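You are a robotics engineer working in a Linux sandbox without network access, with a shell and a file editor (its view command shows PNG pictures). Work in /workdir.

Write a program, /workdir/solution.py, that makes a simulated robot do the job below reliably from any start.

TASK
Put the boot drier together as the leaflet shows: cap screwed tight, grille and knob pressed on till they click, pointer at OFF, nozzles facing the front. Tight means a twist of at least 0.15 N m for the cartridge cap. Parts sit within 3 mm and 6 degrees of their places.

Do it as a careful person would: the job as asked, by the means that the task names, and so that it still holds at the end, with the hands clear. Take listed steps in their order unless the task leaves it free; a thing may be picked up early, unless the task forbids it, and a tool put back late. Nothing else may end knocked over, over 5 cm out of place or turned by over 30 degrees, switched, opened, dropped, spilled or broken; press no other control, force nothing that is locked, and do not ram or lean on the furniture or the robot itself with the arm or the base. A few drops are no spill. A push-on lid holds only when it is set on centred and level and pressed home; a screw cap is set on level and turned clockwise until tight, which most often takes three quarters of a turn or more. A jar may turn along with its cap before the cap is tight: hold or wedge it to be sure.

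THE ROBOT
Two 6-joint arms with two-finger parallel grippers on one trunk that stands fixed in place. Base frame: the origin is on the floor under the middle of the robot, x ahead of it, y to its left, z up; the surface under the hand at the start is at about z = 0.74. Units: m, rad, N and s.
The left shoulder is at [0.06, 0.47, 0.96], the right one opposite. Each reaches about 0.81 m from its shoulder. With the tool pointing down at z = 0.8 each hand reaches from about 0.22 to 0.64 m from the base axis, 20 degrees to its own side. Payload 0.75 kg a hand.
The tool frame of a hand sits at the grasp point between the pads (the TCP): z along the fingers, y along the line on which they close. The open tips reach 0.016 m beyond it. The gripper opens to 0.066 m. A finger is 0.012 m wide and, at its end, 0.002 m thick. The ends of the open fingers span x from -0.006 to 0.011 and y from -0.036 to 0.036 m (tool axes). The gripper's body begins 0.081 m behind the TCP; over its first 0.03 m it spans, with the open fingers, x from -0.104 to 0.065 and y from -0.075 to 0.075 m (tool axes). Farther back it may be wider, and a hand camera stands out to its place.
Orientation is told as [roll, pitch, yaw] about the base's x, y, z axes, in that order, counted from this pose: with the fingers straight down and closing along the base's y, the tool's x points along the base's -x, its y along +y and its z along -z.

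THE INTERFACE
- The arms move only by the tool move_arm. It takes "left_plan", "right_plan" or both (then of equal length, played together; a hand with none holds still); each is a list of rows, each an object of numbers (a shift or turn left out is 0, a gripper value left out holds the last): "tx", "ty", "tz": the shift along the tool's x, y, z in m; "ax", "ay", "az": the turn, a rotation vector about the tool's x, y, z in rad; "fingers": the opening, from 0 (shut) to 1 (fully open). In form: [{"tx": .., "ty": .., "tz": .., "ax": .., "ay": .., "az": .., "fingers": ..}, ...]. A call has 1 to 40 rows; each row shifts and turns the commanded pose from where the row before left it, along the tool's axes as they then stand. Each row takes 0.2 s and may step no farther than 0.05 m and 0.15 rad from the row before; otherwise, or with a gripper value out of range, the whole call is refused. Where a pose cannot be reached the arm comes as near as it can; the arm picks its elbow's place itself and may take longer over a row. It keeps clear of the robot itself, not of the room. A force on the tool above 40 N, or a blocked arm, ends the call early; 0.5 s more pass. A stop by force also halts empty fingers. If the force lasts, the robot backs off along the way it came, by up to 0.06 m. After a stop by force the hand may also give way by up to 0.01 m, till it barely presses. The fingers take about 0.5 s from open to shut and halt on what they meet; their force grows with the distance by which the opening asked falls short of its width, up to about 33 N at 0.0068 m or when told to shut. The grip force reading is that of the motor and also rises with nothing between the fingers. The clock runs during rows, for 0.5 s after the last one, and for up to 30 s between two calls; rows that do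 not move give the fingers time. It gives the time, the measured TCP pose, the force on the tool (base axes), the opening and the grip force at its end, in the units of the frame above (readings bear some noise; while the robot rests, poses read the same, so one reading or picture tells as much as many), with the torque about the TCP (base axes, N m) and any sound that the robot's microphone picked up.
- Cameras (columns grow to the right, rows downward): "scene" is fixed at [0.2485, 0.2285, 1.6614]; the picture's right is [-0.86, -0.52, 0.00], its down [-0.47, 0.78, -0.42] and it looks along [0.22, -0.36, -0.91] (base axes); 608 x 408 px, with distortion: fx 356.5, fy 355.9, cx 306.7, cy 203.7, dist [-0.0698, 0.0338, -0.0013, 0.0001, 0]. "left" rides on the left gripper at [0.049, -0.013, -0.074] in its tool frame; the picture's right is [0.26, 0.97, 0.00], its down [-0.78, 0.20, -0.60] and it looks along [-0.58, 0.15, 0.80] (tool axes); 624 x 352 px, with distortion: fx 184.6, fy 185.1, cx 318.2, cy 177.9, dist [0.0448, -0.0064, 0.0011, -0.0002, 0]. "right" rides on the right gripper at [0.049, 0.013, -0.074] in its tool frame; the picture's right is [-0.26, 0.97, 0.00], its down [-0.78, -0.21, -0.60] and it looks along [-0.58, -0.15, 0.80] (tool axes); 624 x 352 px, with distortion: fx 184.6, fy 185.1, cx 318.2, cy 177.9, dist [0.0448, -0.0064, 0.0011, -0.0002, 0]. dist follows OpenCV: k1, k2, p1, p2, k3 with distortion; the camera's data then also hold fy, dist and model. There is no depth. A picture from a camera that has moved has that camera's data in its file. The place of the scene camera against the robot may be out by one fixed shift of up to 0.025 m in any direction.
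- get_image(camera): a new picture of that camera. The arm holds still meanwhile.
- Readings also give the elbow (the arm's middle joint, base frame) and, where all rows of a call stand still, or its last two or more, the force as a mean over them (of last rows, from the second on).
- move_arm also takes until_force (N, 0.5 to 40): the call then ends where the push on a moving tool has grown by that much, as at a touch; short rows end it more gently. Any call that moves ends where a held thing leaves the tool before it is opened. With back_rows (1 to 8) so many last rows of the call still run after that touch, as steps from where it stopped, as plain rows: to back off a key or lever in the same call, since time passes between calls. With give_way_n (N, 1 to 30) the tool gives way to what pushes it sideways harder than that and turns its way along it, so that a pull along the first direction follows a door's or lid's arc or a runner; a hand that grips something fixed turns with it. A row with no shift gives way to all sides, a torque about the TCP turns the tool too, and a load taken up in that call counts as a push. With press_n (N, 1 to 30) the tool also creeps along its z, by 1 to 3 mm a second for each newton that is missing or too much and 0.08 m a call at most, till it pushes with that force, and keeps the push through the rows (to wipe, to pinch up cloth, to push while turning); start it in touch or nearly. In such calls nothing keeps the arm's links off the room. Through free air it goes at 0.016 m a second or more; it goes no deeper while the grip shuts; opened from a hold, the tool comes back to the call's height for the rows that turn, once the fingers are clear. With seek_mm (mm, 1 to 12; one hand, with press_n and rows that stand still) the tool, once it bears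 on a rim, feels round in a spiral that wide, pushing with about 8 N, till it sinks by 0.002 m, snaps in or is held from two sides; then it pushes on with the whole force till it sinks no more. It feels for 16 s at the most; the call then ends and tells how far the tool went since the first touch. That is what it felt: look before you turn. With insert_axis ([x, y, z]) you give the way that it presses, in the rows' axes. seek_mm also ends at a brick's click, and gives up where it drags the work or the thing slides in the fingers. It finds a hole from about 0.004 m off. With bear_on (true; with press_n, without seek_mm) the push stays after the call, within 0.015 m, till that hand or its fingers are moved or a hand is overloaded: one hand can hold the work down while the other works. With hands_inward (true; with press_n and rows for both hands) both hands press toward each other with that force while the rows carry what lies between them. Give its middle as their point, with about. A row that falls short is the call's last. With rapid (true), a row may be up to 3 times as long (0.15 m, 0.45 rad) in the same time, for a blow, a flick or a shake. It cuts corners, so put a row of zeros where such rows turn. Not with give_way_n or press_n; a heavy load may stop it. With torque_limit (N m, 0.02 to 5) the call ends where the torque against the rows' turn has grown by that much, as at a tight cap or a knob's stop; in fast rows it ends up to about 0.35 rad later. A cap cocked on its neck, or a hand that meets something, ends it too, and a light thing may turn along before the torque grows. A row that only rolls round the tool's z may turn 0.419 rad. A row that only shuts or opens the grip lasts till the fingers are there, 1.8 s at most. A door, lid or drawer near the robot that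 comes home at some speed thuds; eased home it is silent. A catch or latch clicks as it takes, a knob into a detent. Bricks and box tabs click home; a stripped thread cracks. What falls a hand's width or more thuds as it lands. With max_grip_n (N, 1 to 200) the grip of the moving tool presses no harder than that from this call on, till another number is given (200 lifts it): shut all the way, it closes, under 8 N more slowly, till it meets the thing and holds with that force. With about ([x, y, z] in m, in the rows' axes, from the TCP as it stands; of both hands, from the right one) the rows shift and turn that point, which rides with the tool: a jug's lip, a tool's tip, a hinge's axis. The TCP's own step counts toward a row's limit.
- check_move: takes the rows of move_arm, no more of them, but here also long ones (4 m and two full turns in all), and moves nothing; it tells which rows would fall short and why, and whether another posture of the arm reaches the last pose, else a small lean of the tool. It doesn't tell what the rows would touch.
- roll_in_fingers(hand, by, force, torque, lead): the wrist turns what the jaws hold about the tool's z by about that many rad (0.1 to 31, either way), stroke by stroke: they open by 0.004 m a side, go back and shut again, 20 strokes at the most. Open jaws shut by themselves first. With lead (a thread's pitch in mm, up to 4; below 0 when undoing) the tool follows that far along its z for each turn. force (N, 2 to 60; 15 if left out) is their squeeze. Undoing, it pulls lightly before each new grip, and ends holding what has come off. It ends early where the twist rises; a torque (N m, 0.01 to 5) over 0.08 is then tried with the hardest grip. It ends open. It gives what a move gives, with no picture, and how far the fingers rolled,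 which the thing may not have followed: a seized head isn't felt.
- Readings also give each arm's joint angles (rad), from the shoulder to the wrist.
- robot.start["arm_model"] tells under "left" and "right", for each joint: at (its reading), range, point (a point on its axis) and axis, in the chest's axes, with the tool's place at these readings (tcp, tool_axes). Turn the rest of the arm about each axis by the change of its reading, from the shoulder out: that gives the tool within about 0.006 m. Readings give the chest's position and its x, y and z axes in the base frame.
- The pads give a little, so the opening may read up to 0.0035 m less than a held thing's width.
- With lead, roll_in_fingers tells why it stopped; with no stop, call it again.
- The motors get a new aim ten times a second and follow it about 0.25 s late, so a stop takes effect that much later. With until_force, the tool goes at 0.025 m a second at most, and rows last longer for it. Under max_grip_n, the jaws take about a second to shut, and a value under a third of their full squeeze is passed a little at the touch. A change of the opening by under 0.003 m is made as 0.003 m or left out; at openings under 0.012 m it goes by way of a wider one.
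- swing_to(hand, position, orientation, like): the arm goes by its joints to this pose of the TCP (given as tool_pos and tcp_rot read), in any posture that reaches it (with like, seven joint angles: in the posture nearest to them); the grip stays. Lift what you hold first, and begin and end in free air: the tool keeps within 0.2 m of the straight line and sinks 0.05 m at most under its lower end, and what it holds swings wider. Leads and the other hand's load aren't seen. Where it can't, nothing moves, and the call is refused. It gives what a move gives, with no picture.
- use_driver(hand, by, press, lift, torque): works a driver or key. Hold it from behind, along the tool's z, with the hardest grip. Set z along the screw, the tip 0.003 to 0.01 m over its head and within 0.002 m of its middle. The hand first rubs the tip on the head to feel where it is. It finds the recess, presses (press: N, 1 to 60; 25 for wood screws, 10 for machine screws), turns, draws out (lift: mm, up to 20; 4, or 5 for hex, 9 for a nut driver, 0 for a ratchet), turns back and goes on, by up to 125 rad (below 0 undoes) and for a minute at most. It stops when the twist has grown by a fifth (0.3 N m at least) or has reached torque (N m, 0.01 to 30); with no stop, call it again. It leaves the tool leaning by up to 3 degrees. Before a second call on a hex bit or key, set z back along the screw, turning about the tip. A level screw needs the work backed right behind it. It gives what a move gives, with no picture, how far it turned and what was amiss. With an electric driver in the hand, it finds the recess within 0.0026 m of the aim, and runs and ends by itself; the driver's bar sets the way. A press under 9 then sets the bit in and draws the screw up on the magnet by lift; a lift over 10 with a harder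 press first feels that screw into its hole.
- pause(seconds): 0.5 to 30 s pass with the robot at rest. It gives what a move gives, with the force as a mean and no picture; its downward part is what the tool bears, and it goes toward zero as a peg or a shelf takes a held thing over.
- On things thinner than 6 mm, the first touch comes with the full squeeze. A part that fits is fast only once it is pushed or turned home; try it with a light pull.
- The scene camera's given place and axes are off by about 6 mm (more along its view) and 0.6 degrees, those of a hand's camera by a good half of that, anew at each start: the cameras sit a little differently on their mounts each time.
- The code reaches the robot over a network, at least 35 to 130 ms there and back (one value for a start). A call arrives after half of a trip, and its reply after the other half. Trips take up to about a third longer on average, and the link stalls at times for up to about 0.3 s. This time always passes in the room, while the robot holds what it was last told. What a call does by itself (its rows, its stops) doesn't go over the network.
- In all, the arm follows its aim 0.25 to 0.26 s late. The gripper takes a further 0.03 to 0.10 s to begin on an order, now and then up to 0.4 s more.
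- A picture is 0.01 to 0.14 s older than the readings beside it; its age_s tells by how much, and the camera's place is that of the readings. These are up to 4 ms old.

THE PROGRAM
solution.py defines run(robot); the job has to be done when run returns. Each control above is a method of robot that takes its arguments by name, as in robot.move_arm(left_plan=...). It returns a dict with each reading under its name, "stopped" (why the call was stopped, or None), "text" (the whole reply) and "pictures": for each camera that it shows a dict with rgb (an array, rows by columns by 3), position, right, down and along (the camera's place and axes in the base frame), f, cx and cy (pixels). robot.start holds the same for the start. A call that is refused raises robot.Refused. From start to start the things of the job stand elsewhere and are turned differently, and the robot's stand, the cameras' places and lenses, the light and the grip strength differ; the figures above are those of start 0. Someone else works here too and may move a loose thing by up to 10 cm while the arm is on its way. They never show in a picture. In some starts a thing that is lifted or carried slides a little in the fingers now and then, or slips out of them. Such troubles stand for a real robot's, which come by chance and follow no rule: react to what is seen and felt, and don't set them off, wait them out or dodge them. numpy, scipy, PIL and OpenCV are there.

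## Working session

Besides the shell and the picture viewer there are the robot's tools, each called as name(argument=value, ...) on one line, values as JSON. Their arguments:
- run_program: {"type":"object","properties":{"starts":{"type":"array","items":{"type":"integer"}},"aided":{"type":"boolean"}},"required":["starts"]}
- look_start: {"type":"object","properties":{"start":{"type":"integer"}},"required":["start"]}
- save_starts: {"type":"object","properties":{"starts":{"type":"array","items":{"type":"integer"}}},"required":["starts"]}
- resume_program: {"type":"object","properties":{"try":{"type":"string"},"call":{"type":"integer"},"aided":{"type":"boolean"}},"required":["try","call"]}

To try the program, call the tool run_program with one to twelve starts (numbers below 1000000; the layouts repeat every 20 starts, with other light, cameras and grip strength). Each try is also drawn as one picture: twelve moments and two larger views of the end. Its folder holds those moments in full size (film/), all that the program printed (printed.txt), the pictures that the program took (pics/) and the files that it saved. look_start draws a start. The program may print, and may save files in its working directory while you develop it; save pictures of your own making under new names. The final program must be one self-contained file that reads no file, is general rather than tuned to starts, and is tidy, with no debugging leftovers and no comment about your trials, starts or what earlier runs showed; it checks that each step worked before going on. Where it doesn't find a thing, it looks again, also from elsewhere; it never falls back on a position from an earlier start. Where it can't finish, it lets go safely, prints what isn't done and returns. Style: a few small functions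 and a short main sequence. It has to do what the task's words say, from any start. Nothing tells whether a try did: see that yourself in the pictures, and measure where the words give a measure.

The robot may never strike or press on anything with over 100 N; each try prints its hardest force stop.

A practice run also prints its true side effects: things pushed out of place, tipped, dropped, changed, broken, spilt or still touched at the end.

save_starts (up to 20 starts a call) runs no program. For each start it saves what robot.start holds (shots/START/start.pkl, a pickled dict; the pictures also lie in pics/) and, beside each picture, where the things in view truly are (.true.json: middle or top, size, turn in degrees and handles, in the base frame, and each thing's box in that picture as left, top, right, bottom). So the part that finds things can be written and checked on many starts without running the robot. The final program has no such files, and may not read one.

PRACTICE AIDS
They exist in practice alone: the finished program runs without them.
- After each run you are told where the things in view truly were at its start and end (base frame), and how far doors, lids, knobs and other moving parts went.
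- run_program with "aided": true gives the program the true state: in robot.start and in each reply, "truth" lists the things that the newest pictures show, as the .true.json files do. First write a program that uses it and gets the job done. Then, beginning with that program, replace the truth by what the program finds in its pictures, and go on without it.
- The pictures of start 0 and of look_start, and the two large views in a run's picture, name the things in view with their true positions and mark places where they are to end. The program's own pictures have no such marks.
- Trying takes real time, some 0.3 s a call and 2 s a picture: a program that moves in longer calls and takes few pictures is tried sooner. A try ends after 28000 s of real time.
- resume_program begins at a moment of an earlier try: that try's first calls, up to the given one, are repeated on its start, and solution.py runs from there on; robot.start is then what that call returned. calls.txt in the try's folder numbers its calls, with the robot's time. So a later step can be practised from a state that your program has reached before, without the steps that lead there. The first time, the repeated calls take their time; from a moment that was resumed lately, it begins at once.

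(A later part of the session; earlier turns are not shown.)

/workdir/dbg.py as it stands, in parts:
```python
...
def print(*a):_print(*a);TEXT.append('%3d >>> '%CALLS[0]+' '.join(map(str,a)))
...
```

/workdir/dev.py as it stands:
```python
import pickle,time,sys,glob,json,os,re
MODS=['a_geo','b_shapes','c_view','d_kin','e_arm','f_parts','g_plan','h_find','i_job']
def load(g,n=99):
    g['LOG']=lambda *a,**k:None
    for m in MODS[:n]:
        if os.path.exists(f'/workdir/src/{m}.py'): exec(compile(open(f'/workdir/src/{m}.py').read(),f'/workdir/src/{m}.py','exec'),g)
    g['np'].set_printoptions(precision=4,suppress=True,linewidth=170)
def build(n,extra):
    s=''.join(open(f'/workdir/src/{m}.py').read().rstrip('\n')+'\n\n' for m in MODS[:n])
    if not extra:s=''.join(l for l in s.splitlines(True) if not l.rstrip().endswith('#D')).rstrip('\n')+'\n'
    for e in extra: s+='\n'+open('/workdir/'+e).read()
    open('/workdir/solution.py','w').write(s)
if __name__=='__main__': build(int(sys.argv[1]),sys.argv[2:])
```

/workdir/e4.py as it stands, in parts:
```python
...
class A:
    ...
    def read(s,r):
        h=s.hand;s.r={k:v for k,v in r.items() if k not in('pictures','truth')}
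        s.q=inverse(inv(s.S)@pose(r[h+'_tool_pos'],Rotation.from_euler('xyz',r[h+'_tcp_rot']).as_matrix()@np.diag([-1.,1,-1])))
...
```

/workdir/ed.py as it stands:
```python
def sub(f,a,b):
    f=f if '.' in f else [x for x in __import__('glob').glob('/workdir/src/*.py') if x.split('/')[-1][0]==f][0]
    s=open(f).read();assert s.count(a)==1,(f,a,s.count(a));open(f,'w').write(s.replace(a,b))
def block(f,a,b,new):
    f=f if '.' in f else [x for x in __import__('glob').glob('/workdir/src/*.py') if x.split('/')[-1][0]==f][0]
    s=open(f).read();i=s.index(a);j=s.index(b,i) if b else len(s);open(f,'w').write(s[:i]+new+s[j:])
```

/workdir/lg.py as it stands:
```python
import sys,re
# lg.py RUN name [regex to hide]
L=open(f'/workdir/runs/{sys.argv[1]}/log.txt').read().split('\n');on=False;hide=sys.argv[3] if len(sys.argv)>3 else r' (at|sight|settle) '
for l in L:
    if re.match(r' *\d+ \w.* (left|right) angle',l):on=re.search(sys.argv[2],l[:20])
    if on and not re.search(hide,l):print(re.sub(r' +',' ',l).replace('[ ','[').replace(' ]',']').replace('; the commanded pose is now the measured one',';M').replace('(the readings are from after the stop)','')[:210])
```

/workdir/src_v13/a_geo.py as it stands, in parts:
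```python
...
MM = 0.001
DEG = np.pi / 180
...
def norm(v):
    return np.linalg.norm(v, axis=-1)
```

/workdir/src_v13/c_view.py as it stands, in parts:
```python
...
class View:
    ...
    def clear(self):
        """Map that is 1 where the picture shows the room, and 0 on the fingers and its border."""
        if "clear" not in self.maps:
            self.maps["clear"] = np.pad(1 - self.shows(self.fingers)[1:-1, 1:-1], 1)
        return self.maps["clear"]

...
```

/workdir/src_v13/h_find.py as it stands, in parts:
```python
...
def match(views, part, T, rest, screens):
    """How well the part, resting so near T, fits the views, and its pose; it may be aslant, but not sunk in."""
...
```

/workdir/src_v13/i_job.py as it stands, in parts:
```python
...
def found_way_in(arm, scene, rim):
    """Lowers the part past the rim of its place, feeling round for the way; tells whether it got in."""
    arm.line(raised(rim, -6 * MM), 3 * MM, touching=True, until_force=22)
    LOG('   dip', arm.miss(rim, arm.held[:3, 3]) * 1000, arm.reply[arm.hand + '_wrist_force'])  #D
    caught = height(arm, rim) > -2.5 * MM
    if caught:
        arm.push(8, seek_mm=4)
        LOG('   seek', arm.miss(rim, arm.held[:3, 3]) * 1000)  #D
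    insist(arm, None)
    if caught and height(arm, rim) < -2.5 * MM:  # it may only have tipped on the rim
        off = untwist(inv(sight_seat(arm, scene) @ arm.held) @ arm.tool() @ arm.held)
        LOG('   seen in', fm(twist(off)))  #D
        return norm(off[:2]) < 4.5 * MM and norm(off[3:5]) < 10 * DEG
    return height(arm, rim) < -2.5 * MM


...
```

run_program(starts=[262,270,271,272,273,274,275,276,277,278])

```text
start 262: the program ran to its end; ended at 790 s after 378 calls; force stops 0; side effects: none; picture: runs/040_start262/film.png
truly, at the start (base frame, m): boot drier base middle [0.362, -0.017, 0.775], turned -90.0 degrees; pleated air filter middle [0.501, 0.029, 0.75], turned -121.0 degrees; scent cartridge middle [0.489, 0.247, 0.765], turned 166.0 degrees; drip catcher middle [0.318, -0.225, 0.749], turned -92.0 degrees; air duct middle [0.509, 0.148, 0.819], turned -87.0 degrees; shoe nozzle middle [0.428, 0.176, 0.774], turned -116.0 degrees; air duct middle [0.478, -0.326, 0.819], turned 53.0 degrees; shoe nozzle middle [0.394, -0.248, 0.774], turned -75.0 degrees; duct brace middle [0.235, 0.035, 0.747], turned -93.0 degrees; filter grille middle [0.325, 0.205, 0.747], turned -99.0 degrees; cartridge cap middle [0.4, 0.243, 0.753], turned -90.0 degrees; timer knob middle [0.203, -0.23, 0.75], turned 74.0 degrees; red lace strap middle [0.325, 0.337, 0.757], turned -90.0 degrees; blue lace strap middle [0.365, 0.337, 0.757], turned -90.0 degrees; white lace strap middle [0.285, 0.337, 0.757], turned -90.0 degrees; yellow lace strap middle [0.405, 0.337, 0.757], turned -90.0 degrees
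truly, at the end (base frame, m): boot drier base middle [0.362, -0.017, 0.775], turned -90.0 degrees; pleated air filter middle [0.402, -0.017, 0.799], turned -90.0 degrees; drip catcher middle [0.322, -0.016, 0.802], turned 90.0 degrees; air duct middle [0.402, 0.063, 0.853], turned -90.0 degrees; shoe nozzle middle [0.399, 0.063, 0.947], turned -90.0 degrees; air duct middle [0.403, -0.096, 0.853], turned 90.0 degrees; shoe nozzle middle [0.401, -0.097, 0.947], turned -90.0 degrees; duct brace middle [0.403, -0.016, 0.906], turned -90.0 degrees; filter grille middle [0.402, -0.017, 0.808], turned 90.0 degrees; cartridge cap middle [0.322, 0.08, 0.814], turned -73.0 degrees; timer knob middle [0.318, -0.114, 0.811], turned -89.0 degrees; tongue of the washed left trainer middle [0.362, 0.452, 0.828], turned to -0.0 degrees (shut 0.0, open 50.0); red polish tin middle [0.235, -0.415, 0.748], turned -90.0 degrees; green lace strap middle [0.245, 0.337, 0.757], turned -90.0 degrees; white lace strap middle [0.285, 0.337, 0.757], turned -90.0 degrees; suede brush middle [0.318, -0.415, 0.749], turned -90.0 degrees
truly, parts that move: tongue of the washed left trainer turns from 0 (shut) to 50 (open) degrees: -0 at the start, -0 to -0 on the way, -0 at the end; brown box left front ear turns from 90 (shut) to 0 (open) degrees: -0 at the start, -0 to -0 on the way, -0 at the end; brown box left back ear turns from 90 (shut) to 0 (open) degrees: 0 at the start, 0 to 0 on the way, 0 at the end; brown box left lid wing turns from 90 (shut) to 0 (open) degrees: 0 at the start, 0 to 0 on the way, 0 at the end
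calls 375 real 1614 s cpu 144 MB 310
The boot drier is put together.

start 270: the program ran to its end; ended at 792 s after 373 calls; force stops 0; side effects: none; picture: runs/040_start270/film.png
truly, at the start (base frame, m): boot drier base middle [0.373, 0.078, 0.775], turned -89.0 degrees; pleated air filter middle [0.226, 0.265, 0.75], turned -71.0 degrees; scent cartridge middle [0.503, 0.054, 0.765], turned 82.0 degrees; drip catcher middle [0.305, -0.164, 0.749], turned 88.0 degrees; air duct middle [0.503, 0.183, 0.819], turned 150.0 degrees; shoe nozzle middle [0.464, 0.263, 0.774], turned 71.0 degrees; air duct middle [0.502, -0.124, 0.819], turned 132.0 degrees; shoe nozzle middle [0.411, -0.105, 0.774], turned -79.0 degrees; duct brace middle [0.217, 0.059, 0.747], turned -86.0 degrees; filter grille middle [0.325, 0.282, 0.747], turned 96.0 degrees; cartridge cap middle [0.397, 0.335, 0.753], turned -95.0 degrees; timer knob middle [0.225, -0.104, 0.75], turned -120.0 degrees; blue lace strap middle [0.365, 0.437, 0.757], turned -90.0 degrees; red lace strap middle [0.325, 0.437, 0.757], turned -90.0 degrees; yellow lace strap middle [0.405, 0.437, 0.757], turned -90.0 degrees; white lace strap middle [0.285, 0.437, 0.757], turned -90.0 degrees
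truly, at the end (base frame, m): boot drier base middle [0.373, 0.078, 0.775], turned -89.0 degrees; pleated air filter middle [0.413, 0.079, 0.799], turned 91.0 degrees; drip catcher middle [0.332, 0.078, 0.802], turned -89.0 degrees; air duct middle [0.411, 0.159, 0.853], turned -89.0 degrees; shoe nozzle middle [0.408, 0.159, 0.947], turned -89.0 degrees; air duct middle [0.415, -0.001, 0.853], turned 91.0 degrees; shoe nozzle middle [0.413, 0.0, 0.947], turned -89.0 degrees; duct brace middle [0.413, 0.079, 0.906], turned 92.0 degrees; filter grille middle [0.413, 0.079, 0.808], turned 91.0 degrees; cartridge cap middle [0.331, 0.174, 0.814], turned 162.0 degrees; timer knob middle [0.331, -0.02, 0.811], turned -88.0 degrees; tongue of the washed left trainer middle [0.362, 0.552, 0.828], turned to -0.0 degrees (shut 0.0, open 50.0); green lace strap middle [0.245, 0.437, 0.757], turned -90.0 degrees; white lace strap middle [0.285, 0.437, 0.757], turned -90.0 degrees; red lace strap middle [0.325, 0.437, 0.757], turned -90.0 degrees; brown box left front ear middle [0.26, -0.417, 0.741], turned to -0.0 degrees (shut 90.0, open 0.0)
truly, parts that move: tongue of the washed left trainer turns from 0 (shut) to 50 (open) degrees: -0 at the start, -0 to -0 on the way, -0 at the end; brown box left front ear turns from 90 (shut) to 0 (open) degrees: -0 at the start, -0 to -0 on the way, -0 at the end; brown box wall top turns from 90 (shut) to 0 (open) degrees: -0 at the start, -0 to -0 on the way, -0 at the end
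calls 372 real 1632 s cpu 162 MB 307
The boot drier is put together.

start 271: the program ran to its end; ended at 850 s after 425 calls; force stops 0; side effects: none; picture: runs/040_start271/film.png
truly, at the start (base frame, m): boot drier base middle [0.411, 0.06, 0.775], turned -92.0 degrees; pleated air filter middle [0.288, 0.311, 0.75], turned -77.0 degrees; scent cartridge middle [0.533, 0.193, 0.765], turned 15.0 degrees; drip catcher middle [0.387, -0.172, 0.749], turned -83.0 degrees; air duct middle [0.565, 0.35, 0.819], turned 17.0 degrees; shoe nozzle middle [0.542, 0.254, 0.774], turned -25.0 degrees; air duct middle [0.546, 0.089, 0.819], turned -31.0 degrees; shoe nozzle middle [0.492, -0.15, 0.774], turned -82.0 degrees; duct brace middle [0.271, 0.061, 0.747], turned -86.0 degrees; filter grille middle [0.375, 0.301, 0.747], turned 78.0 degrees; cartridge cap middle [0.467, 0.283, 0.753], turned -101.0 degrees; timer knob middle [0.258, -0.093, 0.75], turned -124.0 degrees; suede brush middle [0.368, -0.315, 0.749], turned -90.0 degrees; red polish tin middle [0.285, -0.315, 0.748], turned -90.0 degrees; blue lace strap middle [0.415, 0.437, 0.757], turned -90.0 degrees; red lace strap middle [0.375, 0.437, 0.757], turned -90.0 degrees
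truly, at the end (base frame, m): boot drier base middle [0.41, 0.061, 0.775], turned -91.0 degrees; pleated air filter middle [0.45, 0.06, 0.799], turned -91.0 degrees; drip catcher middle [0.371, 0.062, 0.802], turned 89.0 degrees; air duct middle [0.453, 0.139, 0.853], turned -91.0 degrees; shoe nozzle middle [0.45, 0.14, 0.947], turned -91.0 degrees; air duct middle [0.448, -0.02, 0.853], turned -92.0 degrees; shoe nozzle middle [0.446, -0.02, 0.947], turned -92.0 degrees; duct brace middle [0.451, 0.06, 0.906], turned 88.0 degrees; filter grille middle [0.45, 0.06, 0.808], turned 88.0 degrees; cartridge cap middle [0.372, 0.159, 0.814], turned -125.0 degrees; timer knob middle [0.364, -0.035, 0.811], turned -89.0 degrees; tongue of the washed left trainer middle [0.411, 0.552, 0.828], turned to -0.0 degrees (shut 0.0, open 50.0); white lace strap middle [0.335, 0.437, 0.757], turned -90.0 degrees; red lace strap middle [0.375, 0.437, 0.757], turned -90.0 degrees; brown box left front ear middle [0.311, -0.417, 0.741], turned to -0.0 degrees (shut 90.0, open 0.0); red polish tin middle [0.285, -0.315, 0.748], turned -90.0 degrees
truly, parts that move: tongue of the washed left trainer turns from 0 (shut) to 50 (open) degrees: -0 at the start, -0 to -0 on the way, -0 at the end; brown box left front ear turns from 90 (shut) to 0 (open) degrees: -0 at the start, -0 to -0 on the way, -0 at the end; brown box inner wall turns from 90 (shut) to 0 (open) degrees: 0 at the start, 0 to 0 on the way, 0 at the end; brown box left side turns from 90 (shut) to 0 (open) degrees: 0 at the start, 0 to 0 on the way, 0 at the end
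Trying again: the knob doesn't sit right for pressing
Trying again: the knob doesn't sit right for pressing
calls 422 real 1712 s cpu 181 MB 309
The boot drier is put together.

start 272: the program ran to its end; ended at 774 s after 381 calls; force stops 0; side effects: none; picture: runs/040_start272/film.png
truly, at the start (base frame, m): boot drier base middle [0.365, 0.065, 0.775], turned -90.0 degrees; pleated air filter middle [0.213, 0.252, 0.75], turned -95.0 degrees; scent cartridge middle [0.226, 0.184, 0.765], turned 123.0 degrees; drip catcher middle [0.319, -0.168, 0.749], turned -99.0 degrees; air duct middle [0.488, 0.191, 0.819], turned 68.0 degrees; shoe nozzle middle [0.485, 0.285, 0.774], turned -122.0 degrees; air duct middle [0.501, -0.229, 0.819], turned -115.0 degrees; shoe nozzle middle [0.435, -0.133, 0.774], turned -61.0 degrees; duct brace middle [0.218, 0.03, 0.747], turned -88.0 degrees; filter grille middle [0.324, 0.322, 0.747], turned -168.0 degrees; cartridge cap middle [0.375, 0.248, 0.753], turned -76.0 degrees; timer knob middle [0.226, -0.154, 0.75], turned -156.0 degrees; suede brush middle [0.318, -0.315, 0.749], turned -90.0 degrees; spare laces middle [0.395, -0.315, 0.748], turned -90.0 degrees; red polish tin middle [0.235, -0.315, 0.748], turned -90.0 degrees; suede eraser middle [0.472, -0.315, 0.748], turned -90.0 degrees
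truly, at the end (base frame, m): boot drier base middle [0.365, 0.065, 0.775], turned -90.0 degrees; pleated air filter middle [0.405, 0.065, 0.799], turned 90.0 degrees; drip catcher middle [0.325, 0.066, 0.802], turned 90.0 degrees; air duct middle [0.405, 0.146, 0.853], turned 90.0 degrees; shoe nozzle middle [0.403, 0.145, 0.947], turned -90.0 degrees; air duct middle [0.405, -0.015, 0.853], turned -90.0 degrees; shoe nozzle middle [0.403, -0.015, 0.947], turned -89.0 degrees; duct brace middle [0.405, 0.066, 0.906], turned 90.0 degrees; filter grille middle [0.405, 0.065, 0.808], turned 90.0 degrees; cartridge cap middle [0.325, 0.162, 0.814], turned 138.0 degrees; timer knob middle [0.321, -0.032, 0.811], turned -89.0 degrees; tongue of the washed left trainer middle [0.362, 0.552, 0.828], turned to -0.0 degrees (shut 0.0, open 50.0); green lace strap middle [0.245, 0.437, 0.757], turned -90.0 degrees; white lace strap middle [0.285, 0.437, 0.757], turned -90.0 degrees; red lace strap middle [0.325, 0.437, 0.757], turned -90.0 degrees; blue lace strap middle [0.365, 0.437, 0.757], turned -90.0 degrees
truly, parts that move: tongue of the washed left trainer turns from 0 (shut) to 50 (open) degrees: -0 at the start, -0 to -0 on the way, -0 at the end; brown box left front ear turns from 90 (shut) to 0 (open) degrees: -0 at the start, -0 to -0 on the way, -0 at the end; brown box wall top turns from 90 (shut) to 0 (open) degrees: -0 at the start, -0 to -0 on the way, -0 at the end; brown box left back ear turns from 90 (shut) to 0 (open) degrees: 0 at the start, 0 to 0 on the way, 0 at the end; brown box left lid wing turns from 90 (shut) to 0 (open) degrees: 0 at the start, 0 to 0 on the way, 0 at the end
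calls 378 real 1646 s cpu 122 MB 302
The boot drier is put together.

start 273: the program ran to its end; ended at 946 s after 440 calls; force stops 4, the hardest at 40 N; side effects: none; picture: runs/040_start273/film.png
truly, at the start (base frame, m): boot drier base middle [0.426, -0.027, 0.775], turned -90.0 degrees; pleated air filter middle [0.284, 0.219, 0.75], turned -76.0 degrees; scent cartridge middle [0.559, 0.084, 0.765], turned -45.0 degrees; drip catcher middle [0.329, -0.317, 0.749], turned -179.0 degrees; air duct middle [0.652, 0.238, 0.819], turned -36.0 degrees; shoe nozzle middle [0.524, 0.169, 0.774], turned -129.0 degrees; air duct middle [0.615, -0.308, 0.819], turned -49.0 degrees; shoe nozzle middle [0.468, -0.226, 0.774], turned -95.0 degrees; duct brace middle [0.274, 0.017, 0.747], turned -83.0 degrees; filter grille middle [0.383, 0.178, 0.747], turned 179.0 degrees; cartridge cap middle [0.49, 0.247, 0.753], turned -175.0 degrees; timer knob middle [0.305, -0.181, 0.75], turned 164.0 degrees; white lace strap middle [0.335, 0.337, 0.757], turned -90.0 degrees; red lace strap middle [0.375, 0.337, 0.757], turned -90.0 degrees; green lace strap middle [0.295, 0.337, 0.757], turned -90.0 degrees; blue lace strap middle [0.415, 0.337, 0.757], turned -90.0 degrees
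truly, at the end (base frame, m): boot drier base middle [0.436, -0.027, 0.775], turned -90.0 degrees; pleated air filter middle [0.476, -0.027, 0.799], turned 89.0 degrees; drip catcher middle [0.397, -0.026, 0.802], turned -90.0 degrees; air duct middle [0.477, 0.053, 0.853], turned -90.0 degrees; shoe nozzle middle [0.475, 0.053, 0.947], turned -90.0 degrees; air duct middle [0.476, -0.107, 0.853], turned -90.0 degrees; shoe nozzle middle [0.474, -0.107, 0.947], turned -90.0 degrees; duct brace middle [0.476, -0.027, 0.906], turned -90.0 degrees; filter grille middle [0.476, -0.027, 0.808], turned 87.0 degrees; cartridge cap middle [0.397, 0.07, 0.814], turned -161.0 degrees; timer knob middle [0.391, -0.124, 0.811], turned -90.0 degrees; tongue of the washed left trainer middle [0.412, 0.452, 0.828], turned to -0.0 degrees (shut 0.0, open 50.0); red polish tin middle [0.285, -0.415, 0.748], turned -90.0 degrees; green lace strap middle [0.295, 0.337, 0.757], turned -90.0 degrees; white lace strap middle [0.335, 0.337, 0.757], turned -90.0 degrees; suede brush middle [0.368, -0.415, 0.749], turned -90.0 degrees
truly, parts that move: tongue of the washed left trainer turns from 0 (shut) to 50 (open) degrees: -0 at the start, -0 to -0 on the way, -0 at the end; brown box left front ear turns from 90 (shut) to 0 (open) degrees: -0 at the start, -0 to -0 on the way, -0 at the end; brown box left lid wing turns from 90 (shut) to 0 (open) degrees: 0 at the start, 0 to 0 on the way, 0 at the end
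Trying again: the filter is no longer where it was
Trying again: the grille doesn't sit right for pressing
calls 437 real 2068 s cpu 150 MB 299
The boot drier is put together.

start 274: the program ran to its end; ended at 888 s after 414 calls; force stops 0; side effects: none; picture: runs/040_start274/film.png
truly, at the start (base frame, m): boot drier base middle [0.392, -0.041, 0.775], turned -92.0 degrees; pleated air filter middle [0.226, 0.205, 0.75], turned -78.0 degrees; scent cartridge middle [0.462, 0.194, 0.765], turned 113.0 degrees; drip catcher middle [0.367, -0.267, 0.749], turned -85.0 degrees; air duct middle [0.571, 0.23, 0.819], turned -72.0 degrees; shoe nozzle middle [0.395, 0.172, 0.774], turned 36.0 degrees; air duct middle [0.473, -0.34, 0.819], turned 131.0 degrees; shoe nozzle middle [0.478, -0.225, 0.774], turned -64.0 degrees; duct brace middle [0.234, -0.025, 0.747], turned -82.0 degrees; filter grille middle [0.313, 0.182, 0.747], turned -82.0 degrees; cartridge cap middle [0.392, 0.245, 0.753], turned -88.0 degrees; timer knob middle [0.238, -0.243, 0.75], turned -144.0 degrees; leaflet middle [0.621, -0.032, 0.88], turned -86.0 degrees; spare laces middle [0.395, -0.415, 0.748], turned -90.0 degrees; suede brush middle [0.318, -0.415, 0.749], turned -90.0 degrees; suede eraser middle [0.472, -0.415, 0.748], turned -90.0 degrees
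truly, at the end (base frame, m): boot drier base middle [0.391, -0.04, 0.775], turned -92.0 degrees; pleated air filter middle [0.431, -0.042, 0.799], turned 89.0 degrees; drip catcher middle [0.352, -0.039, 0.802], turned -92.0 degrees; air duct middle [0.434, 0.038, 0.853], turned -91.0 degrees; shoe nozzle middle [0.431, 0.039, 0.947], turned -91.0 degrees; air duct middle [0.428, -0.122, 0.853], turned -92.0 degrees; shoe nozzle middle [0.425, -0.122, 0.947], turned -92.0 degrees; duct brace middle [0.431, -0.042, 0.906], turned -92.0 degrees; filter grille middle [0.431, -0.042, 0.808], turned -92.0 degrees; cartridge cap middle [0.354, 0.058, 0.814], turned -54.0 degrees; timer knob middle [0.344, -0.136, 0.811], turned -92.0 degrees; tongue of the washed left trainer middle [0.362, 0.452, 0.828], turned to -0.0 degrees (shut 0.0, open 50.0); red polish tin middle [0.235, -0.415, 0.748], turned -90.0 degrees; washed left trainer middle [0.36, 0.454, 0.801], turned 90.0 degrees; red lace strap middle [0.325, 0.337, 0.757], turned -90.0 degrees; suede brush middle [0.318, -0.415, 0.749], turned -90.0 degrees
truly, parts that move: tongue of the washed left trainer turns from 0 (shut) to 50 (open) degrees: -0 at the start, -0 to -0 on the way, -0 at the end; brown box left front ear turns from 90 (shut) to 0 (open) degrees: -0 at the start, -0 to -0 on the way, -0 at the end; brown box left back ear turns from 90 (shut) to 0 (open) degrees: 0 at the start, 0 to 0 on the way, 0 at the end; brown box left lid wing turns from 90 (shut) to 0 (open) degrees: 0 at the start, 0 to 0 on the way, 0 at the end
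calls 411 real 1896 s cpu 193 MB 310
The boot drier is put together.

start 275: the program ran to its end; ended at 798 s after 378 calls; force stops 1, the hardest at 40 N; side effects: none; picture: runs/040_start275/film.png
truly, at the start (base frame, m): boot drier base middle [0.454, -0.07, 0.775], turned -87.0 degrees; pleated air filter middle [0.319, 0.089, 0.75], turned -76.0 degrees; scent cartridge middle [0.575, 0.159, 0.765], turned 96.0 degrees; drip catcher middle [0.518, -0.37, 0.749], turned 0.0 degrees; air duct middle [0.39, 0.196, 0.819], turned 173.0 degrees; shoe nozzle middle [0.495, 0.127, 0.774], turned -88.0 degrees; air duct middle [0.586, -0.191, 0.819], turned -107.0 degrees; shoe nozzle middle [0.538, -0.275, 0.774], turned -42.0 degrees; duct brace middle [0.321, -0.099, 0.747], turned -91.0 degrees; filter grille middle [0.418, 0.12, 0.747], turned -90.0 degrees; cartridge cap middle [0.489, 0.19, 0.753], turned -85.0 degrees; timer knob middle [0.311, -0.305, 0.75], turned -158.0 degrees; green lace strap middle [0.345, 0.287, 0.757], turned -90.0 degrees; white lace strap middle [0.385, 0.287, 0.757], turned -90.0 degrees; red lace strap middle [0.425, 0.287, 0.757], turned -90.0 degrees; blue lace strap middle [0.465, 0.287, 0.757], turned -90.0 degrees
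truly, at the end (base frame, m): boot drier base middle [0.453, -0.068, 0.775], turned -86.0 degrees; pleated air filter middle [0.493, -0.065, 0.799], turned -86.0 degrees; drip catcher middle [0.413, -0.07, 0.802], turned 94.0 degrees; air duct middle [0.487, 0.014, 0.853], turned -86.0 degrees; shoe nozzle middle [0.485, 0.013, 0.947], turned -86.0 degrees; air duct middle [0.498, -0.145, 0.853], turned -86.0 degrees; shoe nozzle middle [0.496, -0.145, 0.947], turned -86.0 degrees; duct brace middle [0.493, -0.065, 0.906], turned 94.0 degrees; filter grille middle [0.493, -0.065, 0.808], turned -86.0 degrees; cartridge cap middle [0.406, 0.026, 0.814], turned -73.0 degrees; timer knob middle [0.415, -0.168, 0.811], turned -86.0 degrees; tongue of the washed left trainer middle [0.462, 0.402, 0.828], turned to -0.0 degrees (shut 0.0, open 50.0); red polish tin middle [0.335, -0.465, 0.748], turned -90.0 degrees; green lace strap middle [0.345, 0.287, 0.757], turned -90.0 degrees; white lace strap middle [0.385, 0.287, 0.757], turned -90.0 degrees; suede brush middle [0.418, -0.465, 0.749], turned -90.0 degrees
truly, parts that move: tongue of the washed left trainer turns from 0 (shut) to 50 (open) degrees: -0 at the start, -0 to -0 on the way, -0 at the end; brown box left front ear turns from 90 (shut) to 0 (open) degrees: -0 at the start, -0 to -0 on the way, -0 at the end; brown box left back ear turns from 90 (shut) to 0 (open) degrees: 0 at the start, 0 to 0 on the way, 0 at the end
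calls 375 real 1557 s cpu 131 MB 305
The boot drier is put together.

start 276: the program ran to its end; ended at 726 s after 360 calls; force stops 0; side effects: none; picture: runs/040_start276/film.png
truly, at the start (base frame, m): boot drier base middle [0.358, -0.03, 0.775], turned -87.0 degrees; pleated air filter middle [0.22, 0.217, 0.75], turned -73.0 degrees; scent cartridge middle [0.295, 0.242, 0.765], turned -37.0 degrees; drip catcher middle [0.409, -0.318, 0.749], turned 16.0 degrees; air duct middle [0.491, 0.15, 0.819], turned 148.0 degrees; shoe nozzle middle [0.415, 0.164, 0.774], turned -113.0 degrees; air duct middle [0.501, -0.068, 0.819], turned 0.0 degrees; shoe nozzle middle [0.313, -0.232, 0.774], turned -74.0 degrees; duct brace middle [0.212, 0.015, 0.747], turned -90.0 degrees; filter grille middle [0.317, 0.16, 0.747], turned -84.0 degrees; cartridge cap middle [0.446, 0.243, 0.753], turned -89.0 degrees; timer knob middle [0.234, -0.259, 0.75], turned -163.0 degrees; suede eraser middle [0.472, -0.415, 0.748], turned -90.0 degrees; spare laces middle [0.395, -0.415, 0.748], turned -90.0 degrees; suede brush middle [0.318, -0.415, 0.749], turned -90.0 degrees; brown box left back ear middle [0.433, -0.517, 0.741], turned to 0.0 degrees (shut 90.0, open 0.0)
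truly, at the end (base frame, m): boot drier base middle [0.358, -0.029, 0.775], turned -87.0 degrees; pleated air filter middle [0.399, -0.027, 0.799], turned 93.0 degrees; drip catcher middle [0.319, -0.031, 0.802], turned 93.0 degrees; air duct middle [0.395, 0.052, 0.853], turned 93.0 degrees; shoe nozzle middle [0.392, 0.052, 0.947], turned -87.0 degrees; air duct middle [0.403, -0.107, 0.853], turned 93.0 degrees; shoe nozzle middle [0.401, -0.107, 0.947], turned -87.0 degrees; duct brace middle [0.399, -0.027, 0.906], turned -87.0 degrees; filter grille middle [0.398, -0.027, 0.808], turned 93.0 degrees; cartridge cap middle [0.313, 0.066, 0.814], turned 140.0 degrees; timer knob middle [0.32, -0.128, 0.811], turned -87.0 degrees; tongue of the washed left trainer middle [0.362, 0.452, 0.828], turned to -0.0 degrees (shut 0.0, open 50.0); green lace strap middle [0.245, 0.337, 0.757], turned -90.0 degrees; white lace strap middle [0.285, 0.337, 0.757], turned -90.0 degrees; red polish tin middle [0.235, -0.415, 0.748], turned -90.0 degrees; washed left trainer middle [0.36, 0.454, 0.801], turned 90.0 degrees
truly, parts that move: brown box left back ear turns from 90 (shut) to 0 (open) degrees: 0 at the start, 0 to 0 on the way, 0 at the end; tongue of the washed left trainer turns from 0 (shut) to 50 (open) degrees: -0 at the start, -0 to -0 on the way, -0 at the end; brown box left front ear turns from 90 (shut) to 0 (open) degrees: -0 at the start, -0 to -0 on the way, -0 at the end
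calls 357 real 1509 s cpu 127 MB 308
The boot drier is put together.

start 277: the program ran to its end; ended at 736 s after 354 calls; force stops 0; side effects: none; picture: runs/040_start277/film.png
truly, at the start (base frame, m): boot drier base middle [0.455, -0.024, 0.775], turned -92.0 degrees; pleated air filter middle [0.356, 0.255, 0.75], turned 6.0 degrees; scent cartridge middle [0.569, 0.075, 0.765], turned -99.0 degrees; drip catcher middle [0.364, -0.329, 0.749], turned -178.0 degrees; air duct middle [0.695, 0.258, 0.819], turned -46.0 degrees; shoe nozzle middle [0.518, 0.164, 0.774], turned -120.0 degrees; air duct middle [0.559, -0.319, 0.819], turned -130.0 degrees; shoe nozzle middle [0.52, -0.21, 0.774], turned -79.0 degrees; duct brace middle [0.306, -0.074, 0.747], turned -87.0 degrees; filter grille middle [0.413, 0.169, 0.747], turned -88.0 degrees; cartridge cap middle [0.589, 0.211, 0.753], turned -84.0 degrees; timer knob middle [0.428, -0.248, 0.75], turned -17.0 degrees; suede brush middle [0.418, -0.415, 0.749], turned -90.0 degrees; spare laces middle [0.495, -0.415, 0.748], turned -90.0 degrees; red polish tin middle [0.335, -0.415, 0.748], turned -90.0 degrees; suede eraser middle [0.572, -0.415, 0.748], turned -90.0 degrees
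truly, at the end (base frame, m): boot drier base middle [0.455, -0.025, 0.775], turned -92.0 degrees; pleated air filter middle [0.495, -0.026, 0.799], turned 88.0 degrees; drip catcher middle [0.415, -0.024, 0.802], turned 88.0 degrees; air duct middle [0.498, 0.054, 0.853], turned -92.0 degrees; shoe nozzle middle [0.496, 0.055, 0.947], turned -92.0 degrees; air duct middle [0.492, -0.105, 0.853], turned -92.0 degrees; shoe nozzle middle [0.489, -0.105, 0.947], turned -92.0 degrees; duct brace middle [0.495, -0.025, 0.906], turned 88.0 degrees; filter grille middle [0.495, -0.026, 0.808], turned -92.0 degrees; cartridge cap middle [0.418, 0.074, 0.814], turned -66.0 degrees; timer knob middle [0.408, -0.12, 0.811], turned -93.0 degrees; tongue of the washed left trainer middle [0.462, 0.452, 0.828], turned to -0.0 degrees (shut 0.0, open 50.0); red polish tin middle [0.335, -0.415, 0.748], turned -90.0 degrees; green lace strap middle [0.345, 0.337, 0.757], turned -90.0 degrees; white lace strap middle [0.385, 0.337, 0.757], turned -90.0 degrees; brown box left front ear middle [0.36, -0.517, 0.741], turned to -0.0 degrees (shut 90.0, open 0.0)
truly, parts that move: tongue of the washed left trainer turns from 0 (shut) to 50 (open) degrees: -0 at the start, -0 to -0 on the way, -0 at the end; brown box left front ear turns from 90 (shut) to 0 (open) degrees: -0 at the start, -0 to -0 on the way, -0 at the end; brown box left back ear turns from 90 (shut) to 0 (open) degrees: 0 at the start, 0 to 0 on the way, 0 at the end
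calls 351 real 1464 s cpu 144 MB 304
The boot drier is put together.

start 278: the program ran to its end; ended at 810 s after 385 calls; force stops 1, the hardest at 40 N; side effects: none; picture: runs/040_start278/film.png
truly, at the start (base frame, m): boot drier base middle [0.399, 0.01, 0.775], turned -88.0 degrees; pleated air filter middle [0.293, 0.204, 0.75], turned -115.0 degrees; scent cartridge middle [0.534, 0.0, 0.765], turned 115.0 degrees; drip catcher middle [0.489, -0.208, 0.749], turned -79.0 degrees; air duct middle [0.63, 0.283, 0.819], turned -159.0 degrees; shoe nozzle middle [0.463, 0.202, 0.774], turned -143.0 degrees; air duct middle [0.405, -0.258, 0.819], turned -5.0 degrees; shoe nozzle middle [0.376, -0.171, 0.774], turned -80.0 degrees; duct brace middle [0.259, 0.047, 0.747], turned -92.0 degrees; filter grille middle [0.374, 0.253, 0.747], turned -103.0 degrees; cartridge cap middle [0.522, 0.294, 0.753], turned -91.0 degrees; timer knob middle [0.305, -0.247, 0.75], turned -160.0 degrees; spare laces middle [0.445, -0.365, 0.748], turned -90.0 degrees; suede brush middle [0.368, -0.365, 0.749], turned -90.0 degrees; suede eraser middle [0.522, -0.365, 0.748], turned -90.0 degrees; red polish tin middle [0.285, -0.365, 0.748], turned -90.0 degrees
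truly, at the end (base frame, m): boot drier base middle [0.399, 0.01, 0.775], turned -88.0 degrees; pleated air filter middle [0.439, 0.01, 0.799], turned 92.0 degrees; drip catcher middle [0.359, 0.009, 0.802], turned 92.0 degrees; air duct middle [0.437, 0.09, 0.853], turned 92.0 degrees; shoe nozzle middle [0.434, 0.091, 0.947], turned -88.0 degrees; air duct middle [0.441, -0.069, 0.853], turned -88.0 degrees; shoe nozzle middle [0.438, -0.07, 0.947], turned -88.0 degrees; duct brace middle [0.439, 0.01, 0.906], turned 92.0 degrees; filter grille middle [0.439, 0.011, 0.808], turned 92.0 degrees; cartridge cap middle [0.356, 0.105, 0.814], turned -25.0 degrees; timer knob middle [0.358, -0.089, 0.811], turned -87.0 degrees; tongue of the washed left trainer middle [0.412, 0.502, 0.828], turned to -0.0 degrees (shut 0.0, open 50.0); green lace strap middle [0.295, 0.387, 0.757], turned -90.0 degrees; white lace strap middle [0.335, 0.387, 0.757], turned -90.0 degrees; red polish tin middle [0.285, -0.365, 0.748], turned -90.0 degrees; red lace strap middle [0.375, 0.387, 0.757], turned -90.0 degrees
truly, parts that move: tongue of the washed left trainer turns from 0 (shut) to 50 (open) degrees: -0 at the start, -0 to -0 on the way, -0 at the end; brown box left front ear turns from 90 (shut) to 0 (open) degrees: -0 at the start, -0 to -0 on the way, -0 at the end
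calls 384 real 1709 s cpu 153 MB 304
The boot drier is put together.
```

```bash
cd /workdir; python3 lg.py 040_start273 grille ' at | sight | held ' | cut -c1-190 | head -60; echo; grep -h "pointer" runs/040_*/log.txt | awk '{print $3, ($5>0.35?"TURN":"")}' | sort | uniq -c | sort -rn | head; grep -c "force" runs/040_*/log.txt
```

```text
 74 grille left angle 180 w 51 h 8 aside 8 ahead 0 lean -22 open 66 cost 1.2 to [0. 40.1 60.3 0.]
 77 arrive [2.9 -1.4 4.3]
 85 settle [-0.7 -0.2 0.7]
 86 shut 50.0 of 51.0
 89 arrive [0.2 1.9 6.]
 90 drier 0.73 577 [0.5 1.3 1. 0.3 -0.1 -0.4]
 92 drier 0.71 583 [0.1 1.8 0.9 -0.1 -0.3 -0.3]
 93 settle [-0.5 0.2 0.3]
 94 dip [2.3 0.8 1.9] [4.7, -6.2, 2.8]
 95 seek [4.5 1.5 -4.1]
 96 drier 0.70 605 [0.1 2. 1. -0.1 -0.3 -0.2]
 96 seen in [3.5 1.3 2.6 0.2 2.9 -2.2]
 97 drier 0.70 605 [0.2 2.1 0.8 -0.1 -0.3 -0.2]
 97 askew -2.3 [3.3 1.2 2.8 -0.1 4.2 -2.3]
 99 drier 0.70 610 [0.2 2.2 0.8 -0.1 -0.2 -0.3]
 99 askew -1.0 [3.6 1.5 2.4 0. 4.4 -1.]
100 press 14 [-10. 45.3 85.9] [-3.8, 7.1, 17.5] False
101 press 22 [-8.2 46.7 85.5] [-13.0, 17.5, 24.1] False
102 press 30 [-5.8 49. 85.4] [-8.2, 8.1, 1.7] False
105 on top right angle 135 w 0 h 23 aside 0 ahead 0 lean 8 open 0
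106 arrive [-0.5 0.8 1.9]
107 arrive [1.4 -1.1 3.2]
108 drier 0.39 869 [5.3 5.3 5.5 -0.4 0.8 -0.2]
108 !drier moved? 0.81 777 [5.9 7.8 1.2 -0. -0. -0.9]
108 after 0.74 409 [0.9 1.5 0.8 0.2 1.3 -0.8] other 0.94 412 [3.7 1.4 0.9 0.1 4.3 -0.1] #19
110 drier 0.89 679 [-0.1 0.6 1. -0. -0.1 -0.]
110 after 0.71 400 [0.9 1.5 1. 0.3 1.1 -0.8] other 0.93 381 [3.7 1.4 1.1 0.3 4. -0.1] #20
110 >>> Trying again: the grille doesn't sit right for pressing
110 grille right angle 180 w 51 h 8 aside 0 ahead 0 lean 15 open 66 cost 0.2 to [6.5 47.9 60.3 -0.9]
112 arrive [-1.3 -0.6 0.8]
120 settle [0.2 0.5 0.6]
121 shut 50.0 of 51.0
123 arrive [0.5 1.5 8.5]
124 drier 0.75 489 [0.6 0.7 1.4 -0.1 -0.2 -0.1]
126 drier 0.72 462 [0.9 0.8 1.4 -0.3 -0.1 -0.1]
127 settle [-1.7 0. -0.7]
128 settle [1.6 -2. -4.9]
129 settle [-0.6 0.4 -0.]
130 dip [-0.8 0.9 -0.7] [3.4, 3.9, 3.8]
131 seek [-1.4 0.4 -6.]
132 drier 0.67 464 [0. 0.3 1.2 0.7 -0. -0.]
132 seen in [-0.5 0.8 1.2 -1. -1.1 -1.4]
133 drier 0.74 461 [-0.1 0.9 1. -0.5 -0.1 -0.]
133 askew -1.4 [-0.4 0.3 1.5 0.3 -1. -1.4]
134 press 14 [6.5 50. 85.1] [-2.4, -5.5, 19.3] False
135 press 22 [3.4 53.4 85.3] [-3.2, -6.0, 21.1] False
136 [move_arm] heard: snap
136 press 30 [2.9 53.5 84.4] [-9.3, -13.4, 33.5] True
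140 drier 0.83 518 [-3.7 4.6 1.3 0. -0.3 1.2]
140 after 0.95 419 [0.1 0. 0.1 0.1 0.1 -2.5] other 0.95 420 [0.1 0. 0.1 0.1 0.2 -2.5] #29

    118 0 
      3 355 
      1 5 
      1 345 TURN
      1 345 
runs/040_start262/log.txt:0
runs/040_start270/log.txt:0
runs/040_start271/log.txt:0
runs/040_start272/log.txt:0
runs/040_start273/log.txt:4
runs/040_start274/log.txt:0
runs/040_start275/log.txt:1
runs/040_start276/log.txt:0
runs/040_start277/log.txt:0
runs/040_start278/log.txt:1
```

```bash
cd /workdir && grep -h "force" runs/040_start27[358]/log.txt | cut -c1-200; cat > t77.py <<'EOF'
import glob,re,numpy as np
rows=[]
for f in sorted(glob.glob('runs/03[4-9]*/log.txt')+glob.glob('runs/04*/log.txt')):
    if '039_' in f: continue
    L=open(f).read().split('\n');name=None;cur=[]
    def flush(ok):
        for c in cur: rows.append((name,ok,c,f[5:17]))
        cur.clear()
    for l in L:
        m=re.match(r' *\d+ (\w[\w ]*) (left|right) angle',l)
        if m: flush(True);name=m.group(1)
        if '>>> Trying' in l: flush(False)
        if 'askew' in l and name=='grille' and not cur or ('seen in' in l and name!='grille'):
            cur.append(np.array(l.split('[')[1].strip(' ]').split(),float))
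    flush(True)
for n in sorted(set(r[0] for r in rows)):
    for ok in (True,False):
        R=[r for r in rows if r[0]==n and r[1]==ok]
        if R: print(n,ok,len(R),' '.join('%.1f/%.0f'%(np.hypot(*r[2][:2]),np.hypot(*r[2][3:5])) for r in sorted(R,key=lambda r:-np.hypot(*r[2][:2]))[:14]))
EOF
python3 t77.py
```

```text
 69       [move_arm] the left tool went since the first touch: [0.0011, -0.0009, -0.0005] / stopped in row 3 (left hand): the force on the tool passed its limit at 40 N (the readings are from after th
 95       [move_arm] the left tool went since the first touch: [0.0, -0.0013, -0.0025] / stopped in row 3 (left hand): the force on the tool passed its limit at 40 N (the readings are from after the s
102       [move_arm] stopped in row 6 (left hand): the force on the tool passed its limit at 40 N (the readings are from after the stop); the commanded pose is now the measured one
131       [move_arm] the right tool went since the first touch: [-0.0004, 0.0003, 0.0] / stopped in row 3 (right hand): the force on the tool passed its limit at 40 N (the readings are from after the 
 55       [move_arm] the right tool went since the first touch: [0.0005, 0.0, 0.0001] / stopped in row 3 (right hand): the force on the tool passed its limit at 40 N (the readings are from after the s
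 55       [move_arm] the left tool went since the first touch: [0.0001, -0.0001, -0.0007] / stopped in row 3 (left hand): the force on the tool passed its limit at 40 N (the readings are from after th
air duct True 16 18.6/5 7.7/4 2.4/1 2.2/1 2.1/4 1.4/2 1.1/3 1.1/0 1.0/1 1.0/0 0.9/0 0.9/1 0.4/1 0.3/1
brace True 3 6.9/2 4.8/0 2.9/5
cap True 4 0.4/1 0.3/2 0.3/0 0.3/0
cartridge True 3 2.6/2 2.6/3 1.6/2
drip catcher True 7 2.9/1 1.6/1 1.5/1 0.8/3 0.8/2 0.4/1 0.4/1
filter True 10 1.6/2 0.9/0 0.7/2 0.6/0 0.6/1 0.6/1 0.5/7 0.4/1 0.2/2 0.1/2
grille True 37 2.3/1 1.9/0 1.8/1 1.8/0 1.7/0 1.6/1 1.5/1 1.4/1 1.3/1 1.3/1 1.2/1 1.1/0 1.0/0 0.9/1
grille False 3 4.8/4 4.3/4 3.5/4
knob True 6 1.0/3 0.9/1 0.6/0 0.4/1 0.4/0 0.2/1
knob False 5 0.8/7 0.8/6 0.5/1 0.5/0 0.5/1
shoe nozzle True 18 12.7/16 9.4/4 9.0/19 8.8/4 7.5/7 7.2/16 7.0/3 5.6/2 4.6/2 4.5/18 3.0/20 2.1/2 2.0/2 1.8/1
```

```bash
cd /workdir && for r in 037_start237 037_start253; do python3 lg.py $r grille ' at | sight | held | drier | arrive ' | cut -c1-150 | head -16; echo; done
```

```text
 56 grille left angle 180 w 51 h 8 aside 8 ahead 0 lean -28 open 66 cost 1.5 to [0. 40.1 60.3 0.]
 66 settle [-0. -0.5 1.5]
 67 shut 50.2 of 51.0
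 73 settle [-0.4 3.4 -0.4]
 74 settle [0.5 -2.6 -4.8]
 75 settle [1. -2.2 -5.4]
 76 settle [2. -3. 1.3]
 78 [move_arm] stopped in row 4 (left hand): the force on the tool changed by as much as was asked; the commanded pose now lies on the row's line, as 
 78 dip [3.1 -0.3 6.4] [5.0, -4.1, -0.2]
 79 seek [5.8 2.5 -4.6]
 80 seen in [3.9 1.8 2.3 -0.1 4.5 -0.2]
 81 askew -0.1 [3.9 1.8 2.3 -0.2 4.4 -0.1]
 82 press 14 [-9.6 43. 84.] [-1.1, 5.1, 18.0] False
 83 press 22 [-7.4 45. 83.7] [-8.4, 12.1, 21.8] False
 84 press 30 [-6.2 46.2 83.6] [1.0, 0.6, 3.8] False
 87 on top right angle 135 w 0 h 23 aside 0 ahead 0 lean 15 open 0

 58 grille left angle 0 w 51 h 8 aside 8 ahead 0 lean -22 open 66 cost 1.2 to [0. 40.1 60.3 180.]
 69 settle [0.6 0.2 0.9]
 70 shut 50.1 of 51.0
 77 settle [-0.2 1.3 -0.2]
 78 settle [-1.4 -1.2 -5.7]
 79 settle [-1.1 -0.6 -0.3]
 80 settle [0.3 -1.3 -6.6]
 82 dip [2.6 2.5 -1.2] [3.9, -5.6, 3.1]
 83 seek [5.9 3.1 -4.9]
 84 seen in [-3.7 -2.5 2.5 0.4 -2.8 0.2]
 85 askew 0.1 [-4.1 -2.4 3. 0.6 -4. 0.1]
 86 press 14 [-9.5 43.7 84.] [-0.4, 4.5, 17.9] False
 87 press 22 [-7.7 45.1 83.7] [-14.6, 18.0, 22.9] False
 88 press 30 [-5.8 46.6 83.7] [-10.7, 10.0, 2.0] False
 91 on top right angle 315 w 0 h 23 aside 0 ahead 0 lean 8 open 0
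 94 after 0.67 409 [-1.1 -1.3 1.3 -0.1 -1.1 -0.7] other 0.90 422 [-3.9 -1.3 1.4 -0.1 -4.2 -0.1] #15
```

```bash
cd /workdir && cat > e41.py <<'EOF'
from ed import *
sub('i', "        return norm(off[:2]) < 4.5 * MM and norm(off[3:5]) < 10 * DEG\n",
 "        return norm(off[:2]) < (3 if arm.part.fastening else 4.5) * MM and norm(off[3:5]) < 10 * DEG\n")
EOF
python3 e41.py && python3 dev.py 9 dbg.py
```

```text
(no output)
```

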